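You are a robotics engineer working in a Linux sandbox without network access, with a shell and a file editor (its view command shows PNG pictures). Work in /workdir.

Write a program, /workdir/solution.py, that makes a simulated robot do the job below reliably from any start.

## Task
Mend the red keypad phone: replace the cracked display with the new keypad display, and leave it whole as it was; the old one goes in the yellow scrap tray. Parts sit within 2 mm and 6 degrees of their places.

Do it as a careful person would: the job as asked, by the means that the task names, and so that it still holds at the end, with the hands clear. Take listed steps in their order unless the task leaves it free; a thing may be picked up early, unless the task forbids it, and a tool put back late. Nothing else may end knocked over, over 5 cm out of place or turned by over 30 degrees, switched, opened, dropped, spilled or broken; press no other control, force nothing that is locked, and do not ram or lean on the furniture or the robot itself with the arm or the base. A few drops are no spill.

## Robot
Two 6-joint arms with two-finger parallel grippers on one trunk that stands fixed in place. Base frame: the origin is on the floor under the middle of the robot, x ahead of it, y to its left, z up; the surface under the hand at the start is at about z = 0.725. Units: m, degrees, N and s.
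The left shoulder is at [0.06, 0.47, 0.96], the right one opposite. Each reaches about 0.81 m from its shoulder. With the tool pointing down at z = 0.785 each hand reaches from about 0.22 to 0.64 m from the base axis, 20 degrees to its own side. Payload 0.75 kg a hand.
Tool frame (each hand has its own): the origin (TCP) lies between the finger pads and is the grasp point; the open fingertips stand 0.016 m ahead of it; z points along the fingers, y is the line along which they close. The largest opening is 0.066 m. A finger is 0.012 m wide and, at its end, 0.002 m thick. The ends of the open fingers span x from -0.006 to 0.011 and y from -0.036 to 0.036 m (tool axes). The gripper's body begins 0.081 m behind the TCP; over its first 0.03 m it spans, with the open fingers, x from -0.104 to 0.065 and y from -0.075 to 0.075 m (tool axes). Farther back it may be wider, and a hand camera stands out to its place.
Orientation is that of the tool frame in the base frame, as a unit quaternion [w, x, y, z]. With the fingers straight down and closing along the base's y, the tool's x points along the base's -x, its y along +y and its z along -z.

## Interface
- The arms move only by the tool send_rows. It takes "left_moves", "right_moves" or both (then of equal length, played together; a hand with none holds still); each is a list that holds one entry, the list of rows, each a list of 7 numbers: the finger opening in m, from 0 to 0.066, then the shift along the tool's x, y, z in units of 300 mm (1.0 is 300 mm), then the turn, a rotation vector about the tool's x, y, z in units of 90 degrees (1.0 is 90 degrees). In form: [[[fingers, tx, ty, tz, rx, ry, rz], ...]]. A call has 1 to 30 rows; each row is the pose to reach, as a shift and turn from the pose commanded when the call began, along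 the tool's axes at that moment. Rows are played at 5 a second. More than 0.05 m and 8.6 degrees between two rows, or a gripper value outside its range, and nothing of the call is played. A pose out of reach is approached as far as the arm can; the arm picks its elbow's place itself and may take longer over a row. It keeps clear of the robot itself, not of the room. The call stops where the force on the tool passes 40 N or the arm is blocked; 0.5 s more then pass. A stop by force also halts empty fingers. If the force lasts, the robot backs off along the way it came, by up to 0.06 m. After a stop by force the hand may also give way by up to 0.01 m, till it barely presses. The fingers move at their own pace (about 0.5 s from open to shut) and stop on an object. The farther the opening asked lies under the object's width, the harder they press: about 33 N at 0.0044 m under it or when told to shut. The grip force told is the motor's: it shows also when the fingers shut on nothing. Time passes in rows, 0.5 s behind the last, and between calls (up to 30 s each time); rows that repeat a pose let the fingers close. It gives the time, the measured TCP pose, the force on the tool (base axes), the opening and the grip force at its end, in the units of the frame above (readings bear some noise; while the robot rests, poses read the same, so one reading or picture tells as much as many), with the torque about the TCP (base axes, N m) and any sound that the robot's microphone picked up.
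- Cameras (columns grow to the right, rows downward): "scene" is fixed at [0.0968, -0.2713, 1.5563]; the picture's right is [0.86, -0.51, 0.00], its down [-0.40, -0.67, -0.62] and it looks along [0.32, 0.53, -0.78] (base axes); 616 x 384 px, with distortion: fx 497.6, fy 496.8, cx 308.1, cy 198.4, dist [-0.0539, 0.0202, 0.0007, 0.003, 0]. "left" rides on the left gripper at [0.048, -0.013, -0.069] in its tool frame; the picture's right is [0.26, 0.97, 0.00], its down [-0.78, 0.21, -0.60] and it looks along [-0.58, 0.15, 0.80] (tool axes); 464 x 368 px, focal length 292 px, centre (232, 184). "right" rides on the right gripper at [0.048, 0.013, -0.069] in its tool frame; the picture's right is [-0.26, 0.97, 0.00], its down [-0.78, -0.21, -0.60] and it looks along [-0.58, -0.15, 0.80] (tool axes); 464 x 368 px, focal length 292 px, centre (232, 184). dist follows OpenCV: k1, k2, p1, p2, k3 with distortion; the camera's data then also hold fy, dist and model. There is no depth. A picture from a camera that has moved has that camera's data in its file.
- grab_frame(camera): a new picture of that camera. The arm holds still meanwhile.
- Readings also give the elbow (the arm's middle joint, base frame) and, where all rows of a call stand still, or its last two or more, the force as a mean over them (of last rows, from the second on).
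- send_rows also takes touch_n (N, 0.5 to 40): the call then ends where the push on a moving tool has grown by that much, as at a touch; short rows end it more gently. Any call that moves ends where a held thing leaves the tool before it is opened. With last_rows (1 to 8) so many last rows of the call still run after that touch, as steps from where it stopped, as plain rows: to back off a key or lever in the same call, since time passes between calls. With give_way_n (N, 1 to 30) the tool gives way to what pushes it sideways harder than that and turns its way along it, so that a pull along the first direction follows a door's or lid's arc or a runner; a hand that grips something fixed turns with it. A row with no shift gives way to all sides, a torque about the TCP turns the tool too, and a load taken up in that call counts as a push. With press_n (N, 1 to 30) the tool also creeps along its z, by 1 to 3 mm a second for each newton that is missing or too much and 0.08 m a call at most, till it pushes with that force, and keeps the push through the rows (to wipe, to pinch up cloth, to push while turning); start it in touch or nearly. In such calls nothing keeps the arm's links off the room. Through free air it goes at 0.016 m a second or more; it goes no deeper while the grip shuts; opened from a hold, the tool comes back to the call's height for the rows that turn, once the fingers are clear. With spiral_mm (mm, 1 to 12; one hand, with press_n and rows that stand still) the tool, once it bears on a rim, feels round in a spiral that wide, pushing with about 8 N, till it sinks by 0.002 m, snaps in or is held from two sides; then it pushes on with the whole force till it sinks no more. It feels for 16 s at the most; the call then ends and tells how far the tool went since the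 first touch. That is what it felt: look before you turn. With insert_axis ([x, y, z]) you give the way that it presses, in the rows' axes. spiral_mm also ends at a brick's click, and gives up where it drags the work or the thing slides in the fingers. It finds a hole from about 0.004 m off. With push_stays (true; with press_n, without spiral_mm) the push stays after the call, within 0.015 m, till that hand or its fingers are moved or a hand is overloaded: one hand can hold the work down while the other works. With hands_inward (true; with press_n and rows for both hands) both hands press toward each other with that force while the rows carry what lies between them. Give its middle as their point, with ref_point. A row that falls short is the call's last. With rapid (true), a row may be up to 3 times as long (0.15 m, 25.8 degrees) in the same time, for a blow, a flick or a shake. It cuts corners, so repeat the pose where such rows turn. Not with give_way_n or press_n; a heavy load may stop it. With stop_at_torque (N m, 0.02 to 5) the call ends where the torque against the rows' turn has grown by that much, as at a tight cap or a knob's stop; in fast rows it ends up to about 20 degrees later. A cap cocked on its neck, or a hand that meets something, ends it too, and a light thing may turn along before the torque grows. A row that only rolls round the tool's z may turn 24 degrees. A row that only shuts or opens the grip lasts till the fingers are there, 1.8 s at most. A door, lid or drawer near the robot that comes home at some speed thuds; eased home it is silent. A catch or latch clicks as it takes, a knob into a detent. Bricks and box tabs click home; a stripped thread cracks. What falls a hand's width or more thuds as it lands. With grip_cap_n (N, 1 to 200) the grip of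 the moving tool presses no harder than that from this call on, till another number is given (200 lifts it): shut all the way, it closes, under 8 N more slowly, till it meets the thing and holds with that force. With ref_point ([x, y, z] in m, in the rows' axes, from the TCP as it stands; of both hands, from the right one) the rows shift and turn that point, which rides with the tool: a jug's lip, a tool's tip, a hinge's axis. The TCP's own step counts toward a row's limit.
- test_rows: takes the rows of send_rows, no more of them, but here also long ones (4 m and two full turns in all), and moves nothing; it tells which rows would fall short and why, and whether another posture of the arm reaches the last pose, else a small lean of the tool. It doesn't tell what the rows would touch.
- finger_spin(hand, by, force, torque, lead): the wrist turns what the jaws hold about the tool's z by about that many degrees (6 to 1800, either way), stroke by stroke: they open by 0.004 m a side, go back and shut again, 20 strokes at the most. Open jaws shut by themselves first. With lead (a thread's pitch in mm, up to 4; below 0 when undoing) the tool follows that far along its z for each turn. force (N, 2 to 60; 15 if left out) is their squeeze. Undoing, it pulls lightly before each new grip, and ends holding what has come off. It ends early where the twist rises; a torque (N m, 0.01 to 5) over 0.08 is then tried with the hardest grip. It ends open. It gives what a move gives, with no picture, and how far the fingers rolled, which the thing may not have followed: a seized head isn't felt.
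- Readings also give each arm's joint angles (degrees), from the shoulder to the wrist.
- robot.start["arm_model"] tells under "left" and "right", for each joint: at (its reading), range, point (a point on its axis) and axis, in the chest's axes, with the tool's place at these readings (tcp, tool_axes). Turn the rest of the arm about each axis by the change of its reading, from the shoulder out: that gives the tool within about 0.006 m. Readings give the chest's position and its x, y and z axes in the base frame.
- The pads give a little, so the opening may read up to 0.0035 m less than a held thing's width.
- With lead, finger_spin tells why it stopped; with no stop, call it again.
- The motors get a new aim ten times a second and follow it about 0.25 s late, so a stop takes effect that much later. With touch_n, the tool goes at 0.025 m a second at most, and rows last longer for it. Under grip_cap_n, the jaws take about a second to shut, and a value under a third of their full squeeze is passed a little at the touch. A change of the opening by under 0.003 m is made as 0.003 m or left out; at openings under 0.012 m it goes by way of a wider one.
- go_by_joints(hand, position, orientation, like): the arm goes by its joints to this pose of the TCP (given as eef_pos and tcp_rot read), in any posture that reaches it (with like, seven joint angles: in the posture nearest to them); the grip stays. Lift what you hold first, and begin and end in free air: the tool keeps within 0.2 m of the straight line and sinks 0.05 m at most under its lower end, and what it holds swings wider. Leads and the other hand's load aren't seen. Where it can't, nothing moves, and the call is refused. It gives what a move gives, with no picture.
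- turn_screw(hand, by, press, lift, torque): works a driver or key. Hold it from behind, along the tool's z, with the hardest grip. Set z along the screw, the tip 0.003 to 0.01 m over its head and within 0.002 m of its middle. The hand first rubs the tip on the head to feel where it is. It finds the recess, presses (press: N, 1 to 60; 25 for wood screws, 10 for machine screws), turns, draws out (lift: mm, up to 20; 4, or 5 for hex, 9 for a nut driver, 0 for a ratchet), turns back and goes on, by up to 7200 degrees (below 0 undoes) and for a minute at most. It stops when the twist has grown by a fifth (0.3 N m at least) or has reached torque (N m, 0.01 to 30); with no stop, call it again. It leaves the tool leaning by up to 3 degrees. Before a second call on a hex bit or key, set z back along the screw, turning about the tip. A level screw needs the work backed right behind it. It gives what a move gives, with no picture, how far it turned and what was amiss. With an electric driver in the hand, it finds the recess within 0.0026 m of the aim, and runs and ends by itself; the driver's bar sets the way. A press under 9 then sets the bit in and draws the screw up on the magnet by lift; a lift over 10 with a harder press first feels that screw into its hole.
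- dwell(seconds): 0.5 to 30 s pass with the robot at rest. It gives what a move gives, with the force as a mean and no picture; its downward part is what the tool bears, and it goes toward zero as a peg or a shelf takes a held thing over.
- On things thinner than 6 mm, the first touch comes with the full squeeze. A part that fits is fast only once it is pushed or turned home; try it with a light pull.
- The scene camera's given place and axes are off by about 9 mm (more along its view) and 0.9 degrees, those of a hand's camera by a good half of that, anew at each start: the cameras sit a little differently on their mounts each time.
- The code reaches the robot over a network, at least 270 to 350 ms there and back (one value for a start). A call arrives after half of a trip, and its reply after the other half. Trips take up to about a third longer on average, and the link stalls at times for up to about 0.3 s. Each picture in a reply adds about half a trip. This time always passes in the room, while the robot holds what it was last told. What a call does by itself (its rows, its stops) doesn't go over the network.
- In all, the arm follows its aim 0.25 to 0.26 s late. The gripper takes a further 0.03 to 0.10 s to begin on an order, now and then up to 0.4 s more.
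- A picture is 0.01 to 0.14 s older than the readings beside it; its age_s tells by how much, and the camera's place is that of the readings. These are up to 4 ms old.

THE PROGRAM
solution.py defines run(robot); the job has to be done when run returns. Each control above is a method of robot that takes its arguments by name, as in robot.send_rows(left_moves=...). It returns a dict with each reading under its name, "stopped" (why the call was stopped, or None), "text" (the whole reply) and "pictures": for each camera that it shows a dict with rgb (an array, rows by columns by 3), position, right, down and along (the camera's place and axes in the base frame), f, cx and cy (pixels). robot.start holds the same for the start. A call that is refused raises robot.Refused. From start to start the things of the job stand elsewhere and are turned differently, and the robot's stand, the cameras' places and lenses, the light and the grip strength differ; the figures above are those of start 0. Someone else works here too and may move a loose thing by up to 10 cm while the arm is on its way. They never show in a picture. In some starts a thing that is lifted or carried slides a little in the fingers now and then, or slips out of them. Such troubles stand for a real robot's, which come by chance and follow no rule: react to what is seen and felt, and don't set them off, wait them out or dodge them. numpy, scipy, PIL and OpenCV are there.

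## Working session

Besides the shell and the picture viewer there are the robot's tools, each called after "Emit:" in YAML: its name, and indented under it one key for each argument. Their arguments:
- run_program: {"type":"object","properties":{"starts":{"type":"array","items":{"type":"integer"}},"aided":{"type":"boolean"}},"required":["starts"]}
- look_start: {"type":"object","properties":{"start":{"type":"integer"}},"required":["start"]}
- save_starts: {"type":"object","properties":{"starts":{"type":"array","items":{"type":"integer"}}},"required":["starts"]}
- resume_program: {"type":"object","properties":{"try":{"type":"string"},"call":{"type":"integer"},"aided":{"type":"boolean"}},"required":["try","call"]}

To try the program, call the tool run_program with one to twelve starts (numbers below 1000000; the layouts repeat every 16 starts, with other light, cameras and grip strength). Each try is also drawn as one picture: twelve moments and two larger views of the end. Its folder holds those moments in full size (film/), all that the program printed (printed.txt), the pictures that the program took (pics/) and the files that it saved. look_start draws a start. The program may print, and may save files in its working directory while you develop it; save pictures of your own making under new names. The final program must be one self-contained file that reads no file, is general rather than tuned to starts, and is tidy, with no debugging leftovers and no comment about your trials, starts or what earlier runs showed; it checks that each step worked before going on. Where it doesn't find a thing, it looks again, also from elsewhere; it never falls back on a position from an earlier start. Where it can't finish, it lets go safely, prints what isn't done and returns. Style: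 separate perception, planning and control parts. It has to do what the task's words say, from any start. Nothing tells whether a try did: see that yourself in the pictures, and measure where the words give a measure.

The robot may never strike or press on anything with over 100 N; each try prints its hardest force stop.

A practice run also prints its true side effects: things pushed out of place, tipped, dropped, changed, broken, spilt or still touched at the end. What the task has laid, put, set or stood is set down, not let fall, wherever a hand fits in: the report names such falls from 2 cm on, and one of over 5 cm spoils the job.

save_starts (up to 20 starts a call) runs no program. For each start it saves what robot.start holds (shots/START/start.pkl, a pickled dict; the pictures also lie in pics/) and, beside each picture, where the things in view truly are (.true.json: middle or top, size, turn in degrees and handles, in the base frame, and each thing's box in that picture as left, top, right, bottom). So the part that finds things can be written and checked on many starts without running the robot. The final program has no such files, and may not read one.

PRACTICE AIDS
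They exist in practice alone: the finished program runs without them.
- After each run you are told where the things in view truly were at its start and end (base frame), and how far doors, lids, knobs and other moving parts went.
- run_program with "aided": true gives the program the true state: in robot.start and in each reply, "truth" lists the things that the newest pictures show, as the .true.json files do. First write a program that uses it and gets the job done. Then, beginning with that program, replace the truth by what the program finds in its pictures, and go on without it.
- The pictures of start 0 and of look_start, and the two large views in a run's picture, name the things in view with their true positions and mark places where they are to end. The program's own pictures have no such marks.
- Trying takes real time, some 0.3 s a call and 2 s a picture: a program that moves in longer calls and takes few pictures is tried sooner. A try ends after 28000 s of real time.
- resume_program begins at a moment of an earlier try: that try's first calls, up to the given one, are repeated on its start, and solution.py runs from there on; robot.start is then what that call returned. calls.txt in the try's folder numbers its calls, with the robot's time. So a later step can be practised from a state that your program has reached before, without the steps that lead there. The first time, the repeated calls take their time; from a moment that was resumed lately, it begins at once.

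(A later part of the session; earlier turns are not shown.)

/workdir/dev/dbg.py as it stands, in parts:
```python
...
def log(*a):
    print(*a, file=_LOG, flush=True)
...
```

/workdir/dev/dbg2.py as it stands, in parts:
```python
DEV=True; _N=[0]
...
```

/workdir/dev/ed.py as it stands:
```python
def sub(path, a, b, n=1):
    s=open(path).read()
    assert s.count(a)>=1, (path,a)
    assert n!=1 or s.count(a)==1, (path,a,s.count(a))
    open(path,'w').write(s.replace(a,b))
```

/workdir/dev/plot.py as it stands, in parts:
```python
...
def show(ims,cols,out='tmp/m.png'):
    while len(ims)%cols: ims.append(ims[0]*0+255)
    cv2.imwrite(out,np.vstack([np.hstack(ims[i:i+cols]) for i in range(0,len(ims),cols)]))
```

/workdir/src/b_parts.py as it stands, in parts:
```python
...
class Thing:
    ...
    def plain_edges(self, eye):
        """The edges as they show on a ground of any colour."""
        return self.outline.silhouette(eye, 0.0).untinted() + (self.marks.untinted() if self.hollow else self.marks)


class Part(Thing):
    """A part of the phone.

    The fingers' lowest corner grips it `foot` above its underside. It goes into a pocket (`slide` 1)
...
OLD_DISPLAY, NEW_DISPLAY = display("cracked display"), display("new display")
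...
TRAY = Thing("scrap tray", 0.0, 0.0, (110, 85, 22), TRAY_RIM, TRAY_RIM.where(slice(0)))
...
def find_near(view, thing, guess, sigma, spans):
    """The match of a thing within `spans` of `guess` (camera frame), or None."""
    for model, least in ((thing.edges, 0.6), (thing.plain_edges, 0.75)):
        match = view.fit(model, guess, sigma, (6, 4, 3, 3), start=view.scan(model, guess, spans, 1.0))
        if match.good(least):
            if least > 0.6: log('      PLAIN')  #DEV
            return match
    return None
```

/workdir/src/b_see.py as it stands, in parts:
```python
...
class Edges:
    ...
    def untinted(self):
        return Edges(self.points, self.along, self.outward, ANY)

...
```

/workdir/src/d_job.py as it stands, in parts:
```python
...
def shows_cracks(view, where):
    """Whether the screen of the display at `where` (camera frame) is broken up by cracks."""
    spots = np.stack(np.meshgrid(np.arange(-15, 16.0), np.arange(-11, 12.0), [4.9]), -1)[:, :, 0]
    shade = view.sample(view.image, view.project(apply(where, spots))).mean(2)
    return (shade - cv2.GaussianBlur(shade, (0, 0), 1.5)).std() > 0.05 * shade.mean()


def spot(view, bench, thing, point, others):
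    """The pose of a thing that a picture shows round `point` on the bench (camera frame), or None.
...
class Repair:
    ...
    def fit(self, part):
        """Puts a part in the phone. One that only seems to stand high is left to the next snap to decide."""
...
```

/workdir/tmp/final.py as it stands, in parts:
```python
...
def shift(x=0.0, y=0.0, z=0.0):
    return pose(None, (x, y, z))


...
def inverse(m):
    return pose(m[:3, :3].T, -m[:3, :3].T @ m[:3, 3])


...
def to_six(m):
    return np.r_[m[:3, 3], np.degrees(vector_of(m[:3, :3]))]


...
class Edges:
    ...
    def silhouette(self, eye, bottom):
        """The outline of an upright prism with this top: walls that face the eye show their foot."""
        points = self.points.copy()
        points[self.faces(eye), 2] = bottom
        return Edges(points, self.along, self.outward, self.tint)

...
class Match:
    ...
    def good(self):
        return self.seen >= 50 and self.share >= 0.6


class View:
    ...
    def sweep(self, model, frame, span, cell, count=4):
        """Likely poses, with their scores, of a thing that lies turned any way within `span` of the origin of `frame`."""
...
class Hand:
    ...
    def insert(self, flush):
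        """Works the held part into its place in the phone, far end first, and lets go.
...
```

```bash
cd /workdir; cat src/d_job.py; cat dev/dbg.py dev/dbg2.py dev/m0.py dev/build.sh dev/final.sh dev/res.sh dev/sum.sh dev/last.sh
```

```text
# --------------------------------------------------------------------- job

LOOKOUTS = [(0, -130), (0, 130), (0, 0), (-70, -220), (70, -220), (70, -80), (-70, -80), (-70, 80), (70, 80), (70, 220), (-70, 220)]
UNDER = {BEZEL: NEW_DISPLAY, COVER: KEYS}
FLUSH, UNSNAPPED = 0.7, 2.2
MOST_TROUBLES = 14
MOST_TROUBLES = 5  #DEV


def shows_cracks(view, where):
    """Whether the screen of the display at `where` (camera frame) is broken up by cracks."""
    spots = np.stack(np.meshgrid(np.arange(-15, 16.0), np.arange(-11, 12.0), [4.9]), -1)[:, :, 0]
    shade = view.sample(view.image, view.project(apply(where, spots))).mean(2)
    return (shade - cv2.GaussianBlur(shade, (0, 0), 1.5)).std() > 0.05 * shade.mean()


def spot(view, bench, thing, point, others):
    """The pose of a thing that a picture shows round `point` on the bench (camera frame), or None.

    What lies at the places of the `others` is not taken for it.
    """
    frames = [(shift(*point, 0 if thing is TRAY else 3), 150)]
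    if thing is not TRAY and abs(point[1]) < 70:
        frames += [(shift(z=28), 60), (shift(z=12), 80)]
    matches = [view.fit(thing.edges, start, (5, 5, 1.5 if thing is TRAY else 6, 2, 2, 5), (6, 4, 3, 3))
               for frame, span in frames for start, score in view.sweep(thing.edges, bench @ frame, span, 2.0) if score > 0.35]
    log('   spot', view.name, thing.name, [(to_six(inverse(bench) @ m.pose).round(), '%.2f %.2f' % (m.share, m.whole)) for m in matches if m.good()])  #DEV
    matches = [m for m in matches if m.good() and m.share > 0.65 and m.whole > 0.5
               and not any(np.linalg.norm((inverse(bench) @ m.pose - other)[:2, 3]) < 12 for other in others)
               and not any(rival.whole > m.whole and np.linalg.norm((rival.pose - m.pose)[:3, 3]) < 25 for rival in matches)]
    if thing in (OLD_DISPLAY, NEW_DISPLAY):
        matches = [m for m in matches if shows_cracks(view, m.pose) == (thing is OLD_DISPLAY)]
    return inverse(bench) @ max(matches, key=lambda m: m.whole).pose if matches else None


class Repair:
    """The steps of the job, and what is known of where the loose things are."""

    def __init__(self, robot):
        self.robot = robot
        self.hands = [Hand(robot, "left"), Hand(robot, "right")]
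        self.places = {part: part.seat for part in (COVER, KEYS, BEZEL, OLD_DISPLAY)}
        self.unsure = {NEW_DISPLAY, TRAY}
        self.flush = {}
        self.plan = Planner(self.hands, self.places)
        self.to_do = ([(self.survey, TRAY, "find the {}"), (self.survey, NEW_DISPLAY, "find the {}")]
                      + [(self.take_off, part, "take off the {}") for part in (COVER, KEYS, BEZEL)]
                      + [(self.scrap, OLD_DISPLAY, "lay the {} in the scrap tray")]
                      + [(self.fit, part, "fit the {}") for part in (NEW_DISPLAY, BEZEL, KEYS, COVER)])

    # Finding things

    def overviews(self):
        """Pictures of the table: the first at hand, then others with the arms in one place after another."""
        yield View(self.robot.start["pictures"]["scene"])
        for ahead, aside in ((340, 0.8), (300, 1.3), (420, 1.2), (330, 0.45)):
            for hand in self.hands:
                hand.retire(ahead, aside)
            for camera in ("scene", "left", "right"):
                yield View(self.robot.grab_frame(camera=camera)["pictures"][camera])

    def find_phone(self):
        for view in self.overviews():
            found, score = view.sweep(phone_edges, inverse(view.camera) @ shift(450, 0, TABLE_HEIGHT), 320, 4.0)[0]
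            log('   scene %.2f' % score, to_six(view.camera @ found))  #DEV
            if score < 0.6:
                continue
            for hand in self.hands:
                hand.bearings = Bearings(hand.arm.kin, view.camera @ found)
            grip = self.plan.fitting(COVER, COVER.seat)
            if grip and self.bring_in(grip.hand):
                return
        raise Trouble("the phone is not to be found")

    def worker(self):
        return next((hand for hand in self.hands if hand.at_work), None)

    def bring_in(self, hand):
        """Brings a hand over the phone, the other one out of its way. Tells whether it has its bearings."""
        other = next(h for h in self.hands if h is not hand)
        log('USE', hand.name)  #DEV
        if not hand.at_work:
            other.retire()
        if other.bearings.sightings and not hand.bearings.sightings:
            hand.bearings = Bearings(hand.arm.kin, other.bearings.bench)
        closed = height_over_seat(COVER, self.places[COVER]) < 3
        for point, distance in (((0, 0, 0), 110), ((0, 45, 0), 150), ((0, -45, 0), 130)):
            tip = self.plan.viewpoint(hand, point, distance)
            if tip is not None:
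                hand.go_and_look(tip)
                vice = hand.find_bench(closed) if hand.calibrate() else None
                if vice is not None:
                    tip = inverse(vice) @ hand.tip()
                    allowance = 3 if hand.bearings.sightings else 35 if other.bearings.sightings else np.inf
                    if np.linalg.norm((apply(vice, VICE.points) - VICE.points)[:, :2], axis=1).max() > allowance:
                        self.follow(shift(*vice[:2, 3]) @ turn(z=heading(vice)))
                    hand.take_bearings(tip)
                    return True
        hand.retire()
        return False

    def follow(self, moved):
        """Takes the bench's frame along with a vice that has moved; the mat and what lies on it stay behind."""
        log('FOLLOW', to_six(moved))  #DEV
        for hand in self.hands:
            hand.bearings.follow(moved)
        self.plan.mat = inverse(moved) @ self.plan.mat
        self.places.update({thing: inverse(moved) @ where for thing, where in self.places.items() if not in_phone(where)})

    def use(self, hand):
        if not hand.at_work and not self.bring_in(hand):
            raise Trouble(f"the {hand.name} hand does not get its bearings")

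    def locate(self, thing):
        """Where a thing is; if that is in doubt, it is looked for, from one place after another."""
        if thing not in self.unsure:
            return self.places[thing]
        others = [where for other, where in self.places.items()
                  if other not in self.unsure and TRAY not in (thing, other) and not in_phone(where)]
        for point in ([self.places[thing][:2, 3]] if thing in self.places else []) + LOOKOUTS:
            hands = sorted(self.hands, key=lambda hand: not hand.at_work)
            hand = next((hand for hand in hands if self.plan.viewpoint(hand, (*point, 0), 130) is not None), None)
            if hand is None:
                continue
            self.use(hand)
            tip = self.plan.viewpoint(hand, (*point, 0), 130)
            if tip is None:
                continue
            hand.go_and_look(tip)
            view = hand.picture()
            where = spot(view, inverse(hand.camera()), thing, point, others)
            dev_save(view)  #DEV
            if where is not None:
                self.unsure.discard(thing)
                self.places[thing] = where
                return where
        raise Trouble(f"the {thing.name} is not to be found")

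    def confirm(self, hand, thing, guess, span=6):
        """Looks at a thing from where the hand is. Tells whether it was seen near `guess`."""
        where = hand.measure(thing, guess, RESTING, (span, span, 0))
        self.places[thing] = guess if where is None else where
        if where is None:
            self.unsure.add(thing)
        return where is not None

    # Handling things

    def planned(self, plan, part):
        """Makes a plan and brings in the hand that it names; plans again once that hand knows its bearings."""
        for _ in range(3):
            result = plan(part, self.locate(part))
            if result is None:
                return None
            hand = (result[0] if isinstance(result, tuple) else result).hand
            if hand.at_work:
                return result
            self.use(hand)
        return None

    def hover(self, part, grip):
        """Looks at a part from just over it. The first look in the phone tells how it reads when it is home."""
        where = self.places[part] = grip.hand.hover(part, self.places[part], grip)
        if part is not NEW_DISPLAY and height_over_seat(part, where) < 1.4:
            self.flush.setdefault(part, corner_heights(part, where))
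        return where

    def flush_of(self, part):
        return self.flush.get(OLD_DISPLAY if part is NEW_DISPLAY else part, 0.3)

    def height(self, part):
        return height_over_seat(part, self.places[part], self.flush_of(part))

    def put_down(self, hand, place):
        part = hand.held
        if not self.confirm(hand, part, hand.set_down(place), 8):
            raise Trouble(f"the {part.name} is not where it was set down")

    def park(self, part):
        """Sets a part down on a free spot of the mat."""
        plan = self.planned(self.plan.parking, part)
        if plan is None:
            raise Trouble(f"no hand can lay the {part.name} aside")
        grip, place = plan
        log('PARK', part.name, grip.hand.name, grip.lean, place[:2, 3], *self.plan.note)  #DEV
        grip.hand.take(part, self.hover(part, grip), grip)
        grip.hand.carry(place)
        self.put_down(grip.hand, place)

    def pick_up(self, part, plan):
        """Takes a part in the grip that `plan` gives; where there is none, by way of the mat."""
        grip = self.planned(plan, part)
        if grip is None:
            self.park(part)
            grip = self.planned(plan, part)
        if grip is None:
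            raise Trouble(f"no hand can take the {part.name} where it has to go")
        log('PICK', part.name, grip.hand.name, grip.lean, *self.plan.note)  #DEV
        grip.hand.take(part, self.hover(part, grip), grip)
        return grip

    def inspect(self, part):
        """Takes a close look at a part in the phone; returns the grip in which the hand stands over it."""
        grip = self.planned(self.plan.fitting, part)
        if grip is None:
            raise Trouble(f"no hand reaches the {part.name}")
        self.hover(part, grip)
        return grip

    # The steps: each looks at how things stand and does what is left, so it can be taken again

    def survey(self, thing):
        if not self.worker():
            self.find_phone()
        self.locate(thing)

    def take_off(self, part):
        where = self.locate(part)
        if where[2, 3] > 3 or slant(where) > 3:
            self.park(part)

    def scrap(self, part):
        if in_tray(self.locate(part), self.locate(TRAY)):
            return
        hand = self.pick_up(part, self.plan.scrapping).hand
        place = self.plan.place_in_tray(part, hand)
        for _ in range(2):
            if place is None:
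                raise Trouble(f"the {part.name} cannot be laid in the tray from this grip")
            hand.carry(place)
            if not self.confirm(hand, TRAY, self.places[TRAY], 12):
                raise Trouble("the scrap tray is not where it was")
            aimed, place = place, self.plan.place_in_tray(part, hand)
            if place is not None and np.abs(gap(place, aimed)).max() < 15:
                break
        self.put_down(hand, aimed if place is None else place)
        self.confirm(hand, TRAY, self.places[TRAY], 12)
        if not in_tray(self.places[part], self.locate(TRAY)):
            raise Trouble(f"the {part.name} is not in the tray")

    def fit(self, part):
        """Puts a part in the phone. One that only seems to stand high is left to the next snap to decide."""
        if UNDER.get(part) in self.unsure:
            self.take_off(part)
            self.fit(UNDER[part])
        grip = self.inspect(part) if in_phone(self.locate(part)) else None
        for _ in range(3):
            if self.height(part) < (UNSNAPPED if part.rails else FLUSH):
                break
            grip = self.pick_up(part, self.plan.fitting)
            self.places[part] = grip.hand.see(part, grip.hand.insert(self.flush_of(part)))
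            log('      released', corner_heights(part, self.places[part]) - self.flush_of(part), 'flush', self.flush_of(part))  #DEV
        allowed = UNSNAPPED
        if part.rails and self.height(part) < UNSNAPPED:
            allowed = 1.5 * FLUSH if grip.hand.press(part, self.places[part], grip) else FLUSH
            self.places[part] = grip.hand.see(part, self.places[part])
            log('      pressed', allowed, corner_heights(part, self.places[part]) - self.flush_of(part))  #DEV
        if self.height(part) > allowed:
            if part.rails:
                self.unsure.add(UNDER[part])
            raise Trouble(f"the {part.name} does not go home")

    # Keeping at it

    def unload(self):
        """Frees the working hand: puts what it still holds back where it took it, and rises."""
        hand = self.worker()
        if hand and hand.held:
            part = hand.held
            self.unsure.add(part)
            if hand.holds():
                hand.travel(self.places[part] @ inverse(hand.grasp))
                self.places[part] = hand.set_down(self.places[part])
            else:
                self.places[part] = hand.let_go()
        if hand:
            hand.rise()

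    def carry_out(self):
        troubles, smooth = 0, True
        while self.to_do and troubles <= MOST_TROUBLES:
            step, thing, _ = self.to_do[0]
            dev_step(self)  #DEV
            try:
                self.unload()
                if not smooth and self.worker():
                    self.bring_in(self.worker())
                step(thing)
                self.to_do.pop(0)
                smooth = True
            except Trouble as trouble:
                print(f"trouble: {trouble}")
                log('TROUBLE', trouble); dev_truth(self)  #DEV
                troubles, smooth = troubles + 1, False
                self.unsure.add(thing)

    def withdraw(self):
        for _ in range(3):
            try:
                self.unload()
                if self.worker():
                    self.worker().retire()
                return
            except Trouble as trouble:
                print(f"trouble: {trouble}")


def run(robot):
    robot = Robot(robot)  #DEV
    repair = dev_resume(robot) or Repair(robot)  #DEV
    #FINAL repair = Repair(robot)
    try:
        repair.carry_out()
    except Exception: import traceback; log(traceback.format_exc())  #DEV
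    finally:
        repair.withdraw()
    for _, thing, words in repair.to_do:
        print("not done:", words.format(thing.name))
    log('END', 'DONE' if not repair.to_do else 'NOT DONE', 'calls', robot.calls, 'real %d' % (time.time() - _BEAT[1]))  #DEV

import pickle, time, os
np.set_printoptions(precision=2, suppress=True, linewidth=170)
_LOG = open('log.txt','a')
def log(*a):
    print(*a, file=_LOG, flush=True)
def truth(r, name):
    for t in r.get('truth',[]):
        if t['name']==name: return t
def extra(r):
    return [l for l in r['text'].split('\n') if not l.startswith(('stops so far','left_','right_','left joints','right joints','chest','time_s'))]
def overlay(view, fits=None, s=2):
    im=cv2.resize(view.rgb[:,:,::-1],None,fx=s,fy=s,interpolation=cv2.INTER_CUBIC)
    for edges,m,seen,found,miss in fits or view.fits[-1:]:
        for p,a,b,c in zip(view.project(apply(m,edges.points)),seen,found,miss):
            col=(255,0,0) if not a else (0,0,255) if not b else (0,255,255) if abs(c)>.9 else (255,0,255)
            cv2.circle(im,tuple(np.round((p*s+(s-1)/2)*8).astype(int).tolist()),8,col,-1,shift=3)
    return im
import io, types
class _P(pickle.Pickler):
    def persistent_id(s,o):
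        if type(o).__name__=='Robot': return 'ROBOT'
        for k in ('COVER','KEYS','BEZEL','OLD_DISPLAY','NEW_DISPLAY','TRAY'):
            if o is globals().get(k): return 'G:'+k
        if isinstance(o,(type,types.FunctionType)) and globals().get(o.__name__) is o and o.__module__ not in ('builtins',) and not o.__module__.startswith(('numpy','scipy')): return 'G:'+o.__name__
def freeze(o,path):
    with open(path,'wb') as f: _P(f).dump(o)
def thaw(path,robot=None):
    class U(pickle.Unpickler):
        def persistent_load(s,i): return robot if i=='ROBOT' else globals()[i[2:]]
    return U(open(path,'rb')).load()

DEV=True; _N=[0]
def dev_picture(hand):
    r=hand.robot.grab_frame(camera=hand.name); _N[0]+=1; p=r['pictures'][hand.name]; v=View(p); v.name='v%03d'%_N[0]; v.rgb=p['rgb']; v.fits=[]
    v.d=dict(pictures={hand.name:p},truth=r.get('truth',[]),mount=hand.mount,opening=hand.arm.opening,tip=hand.tip(),grasp=hand.grasp,held=hand.held and hand.held.name,time=r.get('time_s'))
    v.hand=hand
    return v
def dev_save(v):
    v.d['tip']=v.hand.tip(); pickle.dump(v.d,open(v.name+'.pkl','wb')); cv2.imwrite(v.name+'.jpg',overlay(v,v.fits or None) if v.fits else v.rgb[:,:,::-1])
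import threading
_BEAT=[time.time(),time.time()]
def _watch():
    while True:
        time.sleep(2)
        if time.time()-_BEAT[0]>150 or time.time()-_BEAT[1]>1900: log('WATCHDOG'); os._exit(3)
threading.Thread(target=_watch,daemon=True).start()
class Robot:
    """my own counting wrapper; leaves the real object untouched"""
    def __init__(s,real): s.real=real; s.calls=0; s.start=real.start; s.Refused=real.Refused
    def _do(s,f,k):
        s.calls+=1; r=f(**k); _BEAT[0]=time.time(); return r
    def send_rows(s,**k): return s._do(s.real.send_rows,k)
    def grab_frame(s,**k): return s._do(s.real.grab_frame,k)
    def go_by_joints(s,**k): return s._do(s.real.go_by_joints,k)
_STEP=[0]; RESUME=None
def dev_step(J):
    step,thing,_=J.to_do[0]; k=_STEP[0]; _STEP[0]+=1
    freeze((J,_N[0],k,J.robot.calls),'s%d.state'%k)
    log('STEP',k,step.__name__,thing.name,'call',J.robot.calls,'t',max(h.arm.reply['time_s'] for h in J.hands))
def dev_truth(J):
    h=J.worker()
    if h:
        for t in h.arm.reply.get('truth',[]):
            if any(w in t['name'] for w in ('display','cover','key','tray','vice')): log('      truth',t['name'],t['centre'],t['yaw'],t['tilt'])
def dev_resume(robot):
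    if RESUME:
        J,_N[0],_STEP[0],robot.calls=thaw(RESUME,robot); return J

#!/bin/sh
cd /workdir; cat src/a_geom.py src/b_see.py src/b_parts.py src/b_plan.py src/c_arm.py src/c_hand.py src/d_job.py dev/dbg.py dev/dbg2.py $1 > solution.py; python3 -m py_compile solution.py
#!/bin/sh
# builds the stripped program into $1 (default solution.py)
cd /workdir; out=${1:-solution.py}
cat src/a_geom.py src/b_see.py src/b_parts.py src/b_plan.py src/c_arm.py src/c_hand.py src/d_job.py | grep -v '#DEV' | sed 's/#FINAL //' > $out
python3 -m py_compile $out; python3 -m pyflakes $out 2>/dev/null; wc -l $out
#!/bin/sh
# dev/res.sh RUN K : build a program that resumes at step K of RUN
cd /workdir
echo "RESUME='/workdir/runs/$1/s$2.state'" > tmp/m_res.py
dev/build.sh tmp/m_res.py; grep "^STEP $2 " runs/$1/log.txt
#!/bin/sh
# brief account of the last N runs
cd /workdir; date
for d in $(ls -d runs/* | tail -${1:-1}); do echo "== $d"; grep -E "^(STEP|USE|PARK|PICK|TROUBLE|END|WATCH|Trace|  File|[A-Za-z]*Error)|released|pressed|TEXT" $d/log.txt | grep -v "heard: \(pop\|snap\)'\]" | cut -c1-150; done
#!/bin/sh
cd /workdir; date; d=$(ls -d runs/* | tail -1); echo $d; cat $d/log.txt | cut -c1-${1:-170}
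```

```bash
cd /workdir; cat dev/ed.py dev/off.py dev/e43.py; ls runs | tail -40; cat runs/058_start29/log.txt | grep -E "^(STEP|USE|PARK|PICK|TROUBLE|END)|spot" | cut -c1-200; nproc; free -g; df -h /workdir | tail -1
```

```text
def sub(path, a, b, n=1):
    s=open(path).read()
    assert s.count(a)>=1, (path,a)
    assert n!=1 or s.count(a)==1, (path,a,s.count(a))
    open(path,'w').write(s.replace(a,b))
import os,sys,glob
os.chdir('/workdir/tmp')
for f in ('../src/a_geom.py','../src/b_see.py','../src/b_parts.py','../dev/dbg.py'): exec(open(f).read())
os.chdir('/workdir')
def getv(f):
    d=pickle.load(open(glob.glob(f)[0],'rb')); v=View(list(d['pictures'].values())[0]); v.d=d; v.rgb=list(d['pictures'].values())[0]['rgb']
    v.M=d['mount']@inverse(d['tip']); v.name=os.path.basename(glob.glob(f)[0]); return v
def rect(v,z,x0,x1,y0,y1,s=8,M=None,d=10,gain=1):
    M=v.M if M is None else M
    xs=np.arange(x1,x0,-1/s); ys=np.arange(y1,y0,-1/s)
    X,Y=np.meshgrid(xs,ys,indexing='ij'); uv=v.project(apply(M,np.stack([X,Y,X*0+z],-1)))
    im=cv2.remap(v.rgb[:,:,::-1],uv[...,0].astype(np.float32),uv[...,1].astype(np.float32),cv2.INTER_CUBIC)
    im=np.clip(im*float(gain),0,255).astype(np.uint8)
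    for x in range(int(np.ceil(x0/d))*d,int(x1)+1,d):
        r=int(round((x1-x)*s)); cv2.line(im,(0,r),(10,r),(255,255,0),1); cv2.putText(im,str(x),(12,r+4),0,0.4,(255,255,0),1)
        for y in range(int(np.ceil(y0/d))*d,int(y1)+1,d): cv2.circle(im,(int(round((y1-y)*s)),r),1,(255,0,255),-1)
    for y in range(int(np.ceil(y0/d))*d,int(y1)+1,d):
        u=int(round((y1-y)*s)); cv2.line(im,(u,0),(u,10),(255,255,0),1); cv2.putText(im,str(y),(u-10,22),0,0.4,(255,255,0),1)
    return im
def tile(ims,cols,out='tmp/m.png'):
    H=max(i.shape[0] for i in ims); W=max(i.shape[1] for i in ims)
    ims=[cv2.copyMakeBorder(i,0,H-i.shape[0],0,W-i.shape[1],cv2.BORDER_CONSTANT) for i in ims]
    while len(ims)%cols: ims.append(ims[0]*0)
    cv2.imwrite(out,np.vstack([np.hstack(ims[i:i+cols]) for i in range(0,len(ims),cols)]))
import re
KEY={'cover':'COVER','keypad':'KEYS','bezel':'BEZEL','cracked':'OLD_DISPLAY','new':'NEW_DISPLAY','scrap':'TRAY'}
def logged(run,which):
    """(view, kind, pose in W) for the logged fits of a thing"""
    for l in open(run+'/log.txt'):
        m=re.match(r'\s+(v\d+) (\w+).*? (off|at) \[(.*?)\] ([\d.]+)',l)
        if not m or m.group(2)!=which: continue
        th=globals()[KEY[which]]; W=to_pose(np.array(m.group(4).split(),float))
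        if m.group(3)=='off': W=th.seat@W
        v=getv(run+'/'+m.group(1)+'.pkl'); v.hide_fingers(v.d['mount'],v.d['opening'])
        yield v,('held' if v.d['held'] else 'rest')+'-'+m.group(3),W
def pry(h,part,where,lean):
    a=h.arm
    side=np.sign(where[1,3]) or 1
    low=shift(part.seat[0,3],-side*23.85,24.8+FINGER_HALF*abs(np.sin(np.radians(lean))))
    def at(roll): return low@turn(x=side*roll)@shift(y=side*(23.85+part.size[1]/2)/2)@hand_pose(lean)
    a.fingers=min(part.size[1]+18,66)
    h.settle(shift(z=8)@at(6),(2,2,2,1,1,1)); h.see(part,where)
    h.settle(at(6),(1.8,0.8,0.5,1,1,1)); h.see(part,where)
    for f in (5,25):
        a.set_fingers(0,grip_cap_n=f); log('PINCH',f,a.opening,a.reply[a.name+'_grip_force'],gap(h.tip(),at(6)))
        if 'pop' in a.reply['text']: break
    h.move(at(12),pace=1.5,free=False); log('ROLLED',a.opening,gap(h.tip(),at(12)))
    h.measure(part,where,IN_FINGERS,(3,3,3))
    a.set_fingers(part.size[1]+12); h.rise(45)
    return h.see(part,where)
def run(robot):
    robot=Robot(robot)
    J,_,_,_=thaw(STATE,robot)
    h=J.worker(); a=h.arm; part=globals()[PART]
    try:
        J.unload()
        g=Grip(h,part,LEAN,0)
        where=h.hover(part,part.seat,g)
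        for k in range(3):
            where=pry(h,part,where,LEAN)
            if corner_heights(part,where).max()>1.2: break
        BEZEL.foot=0.3; g=Grip(h,part,LEAN,0)
        h.take(part,h.hover(part,where,g),g)
    except Exception: import traceback; log(traceback.format_exc())
STATE='/workdir/runs/036_start13/s3.state'; PART='COVER'; LEAN=27
040_start10
041_start13
042_start10
043_start13
044_start13
045_start13
046_start13
047_start13
048_start13
049_start13
050_start13
051_start13
052_start10
053_start13
054_start13
055_start13
056_start1
056_start13
056_start4
056_start6
057_start11
057_start12
057_start14
057_start15
057_start3
057_start5
057_start7
057_start8
058_start17
058_start18
058_start20
058_start22
058_start24
058_start25
058_start26
058_start29
059_start22
060_start22
061_start22
062_start13
STEP 0 survey scrap tray call 0 t 0.0
USE right
   spot v003 scrap tray [(array([ -94., -125.,   -1.,    2.,   -1.,  -89.]), '1.00 1.00'), (array([ -94., -125.,   -1.,   -1.,   -2.,   91.]), '1.00 1.00'), (array([ -94., -135.,   -1.,    3.,   -1., 
STEP 1 survey new display call 7 t 11.4
   spot v004 new display [(array([ -5., -95.,   8.,   0.,   0.,  -0.]), '0.77 0.77')]
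STEP 2 take_off cover call 9 t 13.7
PARK cover right 9 [  20. -152.] cost 18.6 right spare [59, 152, 59, 54] clear [95, 118, 95, 98]
STEP 3 take_off keypad with the key board call 47 t 67.2
PARK keypad with the key board right 9 [ 50. -77.] cost 8.5 right spare [76, 83, 76, 69] clear [66, 145, 66, 70]
STEP 4 take_off bezel call 80 t 114.8
PARK bezel right 27 [ 0. 78.] cost 19.9 right spare [83, 27, 83, 78] clear [99, 76, 99, 102]
STEP 5 scrap cracked display call 116 t 166.0
PICK cracked display right 12 cost 0.5 right spare [52, 163] clear [115, 42]
STEP 6 fit new display call 161 t 228.4
PICK new display right 15 cost 0.7 right spare [150, 60, 53] clear [81, 110, 114]
STEP 7 fit bezel call 201 t 289.3
PICK bezel right 27 cost 16.8 right spare [27, 83, 77] clear [76, 101, 103]
STEP 8 fit keypad with the key board call 247 t 355.6
PICK keypad with the key board right 9 cost 0.0 right spare [83, 77, 71] clear [144, 65, 69]
STEP 9 fit cover call 286 t 412.4
PICK cover right 9 cost 0.0 right spare [158, 60, 56] clear [112, 94, 97]
TROUBLE the cover is not where it was expected
STEP 10 fit cover call 288 t 416.1
USE right
   spot v067 cover [(array([  47., -194.,    0.,   -1.,   -0.,  177.]), '0.70 0.60'), (array([  50., -194.,    1.,    0.,    0.,   -3.]), '1.00 0.83'), (array([  98., -197.,    1.,    0.,   -0.,  177.
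PICK cover right 9 cost 0.0 right spare [159, 61, 56] clear [137, 94, 97]
END DONE calls 345 real 520
2
               total        used        free      shared  buff/cache   available
Mem:               3           0           3           0           0           3
Swap:              0           0           0
/dev/vda        252G  5.3G   76G   7% /
```

```bash
cd /workdir; cp -r src old/src5; python3 - <<'E'
import sys; sys.path.insert(0,'dev')
from ed import sub
sub('src/b_parts.py','''        return self.outline.silhouette(eye, 0.0).untinted() + (self.marks.untinted() if self.hollow else self.marks)
''','''        return self.outline.silhouette(eye, 0.0).untinted() + (self.marks.untinted() if self.hollow else self.marks)

    def looks(self):
        """The models of the edges to try in turn, each with the share of it that has to show."""
        return (self.edges, 0.6), (self.plain_edges, 0.75)
''')
sub('src/b_parts.py','''    for model, least in ((thing.edges, 0.6), (thing.plain_edges, 0.75)):
''','''    for model, least in thing.looks():
''')
s=open('src/d_job.py').read()
a=s.index('def spot('); b=s.index('class Repair')
s=s[:a]+'''def spot(view, bench, thing, point, others):
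    """The pose of a thing that a picture shows round `point` on the bench (camera frame), or None.

    What lies at the places of the `others` is not taken for it.
    """
    frames = [(shift(*point, 0 if thing is TRAY else 3), 150)]
    if thing is not TRAY and abs(point[1]) < 70:
        frames += [(shift(z=28), 60), (shift(z=12), 80)]
    sigma = (5, 5, 1.5 if thing is TRAY else 6, 2, 2, 5)
    for model, least in thing.looks():
        matches = [view.fit(model, start, sigma, (6, 4, 3, 3))
                   for frame, span in frames for start, score in view.sweep(model, bench @ frame, span, 2.0) if score > 0.35]
        log('   spot', view.name, thing.name, least, [(to_six(inverse(bench) @ m.pose).round(), '%.2f %.2f' % (m.share, m.whole)) for m in matches if m.good()])  #DEV
        matches = [m for m in matches if m.good(least + 0.05) and m.whole > 0.5
                   and not any(np.linalg.norm((inverse(bench) @ m.pose - other)[:2, 3]) < 12 for other in others)
                   and not any(rival.whole > m.whole and np.linalg.norm((rival.pose - m.pose)[:3, 3]) < 25 for rival in matches)]
        if thing in (OLD_DISPLAY, NEW_DISPLAY):
            matches = [m for m in matches if shows_cracks(view, m.pose) == (thing is OLD_DISPLAY)]
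        if matches:
            return inverse(bench) @ max(matches, key=lambda m: m.whole).pose
    return None


'''+s[b:]
open('src/d_job.py','w').write(s)
E
dev/build.sh dev/m0.py; dev/final.sh tmp/final.py; awk 'length>130' tmp/final.py | wc -l; python3 -m pyflakes tmp/final.py; grep -E "^(STEP|PARK|PICK|USE)" runs/058_start24/log.txt runs/058_start18/log.txt | cut -c1-120
```

```text
1476 tmp/final.py
2
runs/058_start24/log.txt:STEP 0 survey scrap tray call 0 t 0.0
runs/058_start24/log.txt:USE right
runs/058_start24/log.txt:STEP 1 survey new display call 7 t 11.4
runs/058_start24/log.txt:STEP 2 take_off cover call 9 t 13.8
runs/058_start24/log.txt:USE left
runs/058_start24/log.txt:PARK cover left 15 [ 10. 143.] cost 7.9 left spare [46, 172, 46, 43] clear [22, 16, 22, 24]
runs/058_start24/log.txt:STEP 3 take_off keypad with the key board call 41 t 62.1
runs/058_start24/log.txt:PARK keypad with the key board left 6 [ 0. 73.] cost 7.5 left spare [46, 100, 46, 42] clear [8,
runs/058_start24/log.txt:STEP 4 take_off bezel call 69 t 103.4
runs/058_start24/log.txt:PARK bezel left 21 [  0. 203.] cost 13.9 left spare [45, 231, 45, 40] clear [47, 19, 47, 50]
runs/058_start24/log.txt:STEP 5 scrap cracked display call 97 t 145.5
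runs/058_start24/log.txt:USE right
runs/058_start24/log.txt:PICK cracked display right 9 cost 0.0 right spare [73, 175] clear [58, 72]
runs/058_start24/log.txt:STEP 6 fit new display call 131 t 197.9
runs/058_start24/log.txt:PICK new display right 9 cost 0.0 right spare [158, 72, 65] clear [39, 56, 60]
runs/058_start24/log.txt:STEP 7 fit bezel call 165 t 251.7
runs/058_start24/log.txt:USE left
runs/058_start24/log.txt:PICK bezel left 21 cost 5.6 left spare [229, 45, 40] clear [23, 48, 51]
runs/058_start24/log.txt:STEP 8 fit keypad with the key board call 212 t 325.8
runs/058_start24/log.txt:PICK keypad with the key board left 6 cost 3.7 left spare [92, 43, 38] clear [43, 14, 19]
runs/058_start24/log.txt:PICK keypad with the key board left 6 cost 4.0 left spare [44, 43, 38] clear [13, 13, 18]
runs/058_start24/log.txt:STEP 9 fit cover call 279 t 423.3
runs/058_start24/log.txt:PICK cover left 18 cost 2.3 left spare [167, 50, 47] clear [38, 28, 31]
runs/058_start18/log.txt:STEP 0 survey scrap tray call 0 t 0.0
runs/058_start18/log.txt:USE left
runs/058_start18/log.txt:STEP 1 survey new display call 7 t 11.5
runs/058_start18/log.txt:STEP 2 take_off cover call 9 t 13.7
runs/058_start18/log.txt:PARK cover left 9 [  0. 143.] cost 5.7 left spare [75, 187, 75, 71] clear [48, 50, 48, 50]
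runs/058_start18/log.txt:STEP 3 take_off keypad with the key board call 42 t 58.6
runs/058_start18/log.txt:PARK keypad with the key board left 9 [ 0. 73.] cost 2.9 left spare [90, 135, 90, 85] clear [19
runs/058_start18/log.txt:STEP 4 take_off bezel call 73 t 100.4
runs/058_start18/log.txt:PARK bezel left 9 [  0. 203.] cost 8.1 left spare [62, 231, 62, 56] clear [73, 48, 73, 77]
runs/058_start18/log.txt:STEP 5 scrap cracked display call 105 t 144.5
runs/058_start18/log.txt:USE right
runs/058_start18/log.txt:PICK cracked display right 15 cost 1.7 right spare [45, 136] clear [58, 80]
runs/058_start18/log.txt:STEP 6 fit new display call 140 t 194.8
runs/058_start18/log.txt:PICK new display right 18 cost 3.1 right spare [140, 49, 43] clear [38, 58, 62]
runs/058_start18/log.txt:STEP 7 fit bezel call 177 t 248.8
runs/058_start18/log.txt:USE left
runs/058_start18/log.txt:PICK bezel left 9 cost 0.0 left spare [229, 61, 55] clear [49, 73, 78]
runs/058_start18/log.txt:STEP 8 fit keypad with the key board call 224 t 318.7
runs/058_start18/log.txt:PICK keypad with the key board left 9 cost 0.0 left spare [135, 90, 84] clear [50, 20, 24]
runs/058_start18/log.txt:STEP 9 fit cover call 263 t 371.3
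runs/058_start18/log.txt:PICK cover left 9 cost 0.0 left spare [187, 75, 71] clear [50, 49, 52]
python3.13: No module named pyflakes
```

```bash
cd /workdir; dev/build.sh dev/m0.py
```

```text
(no output)
```

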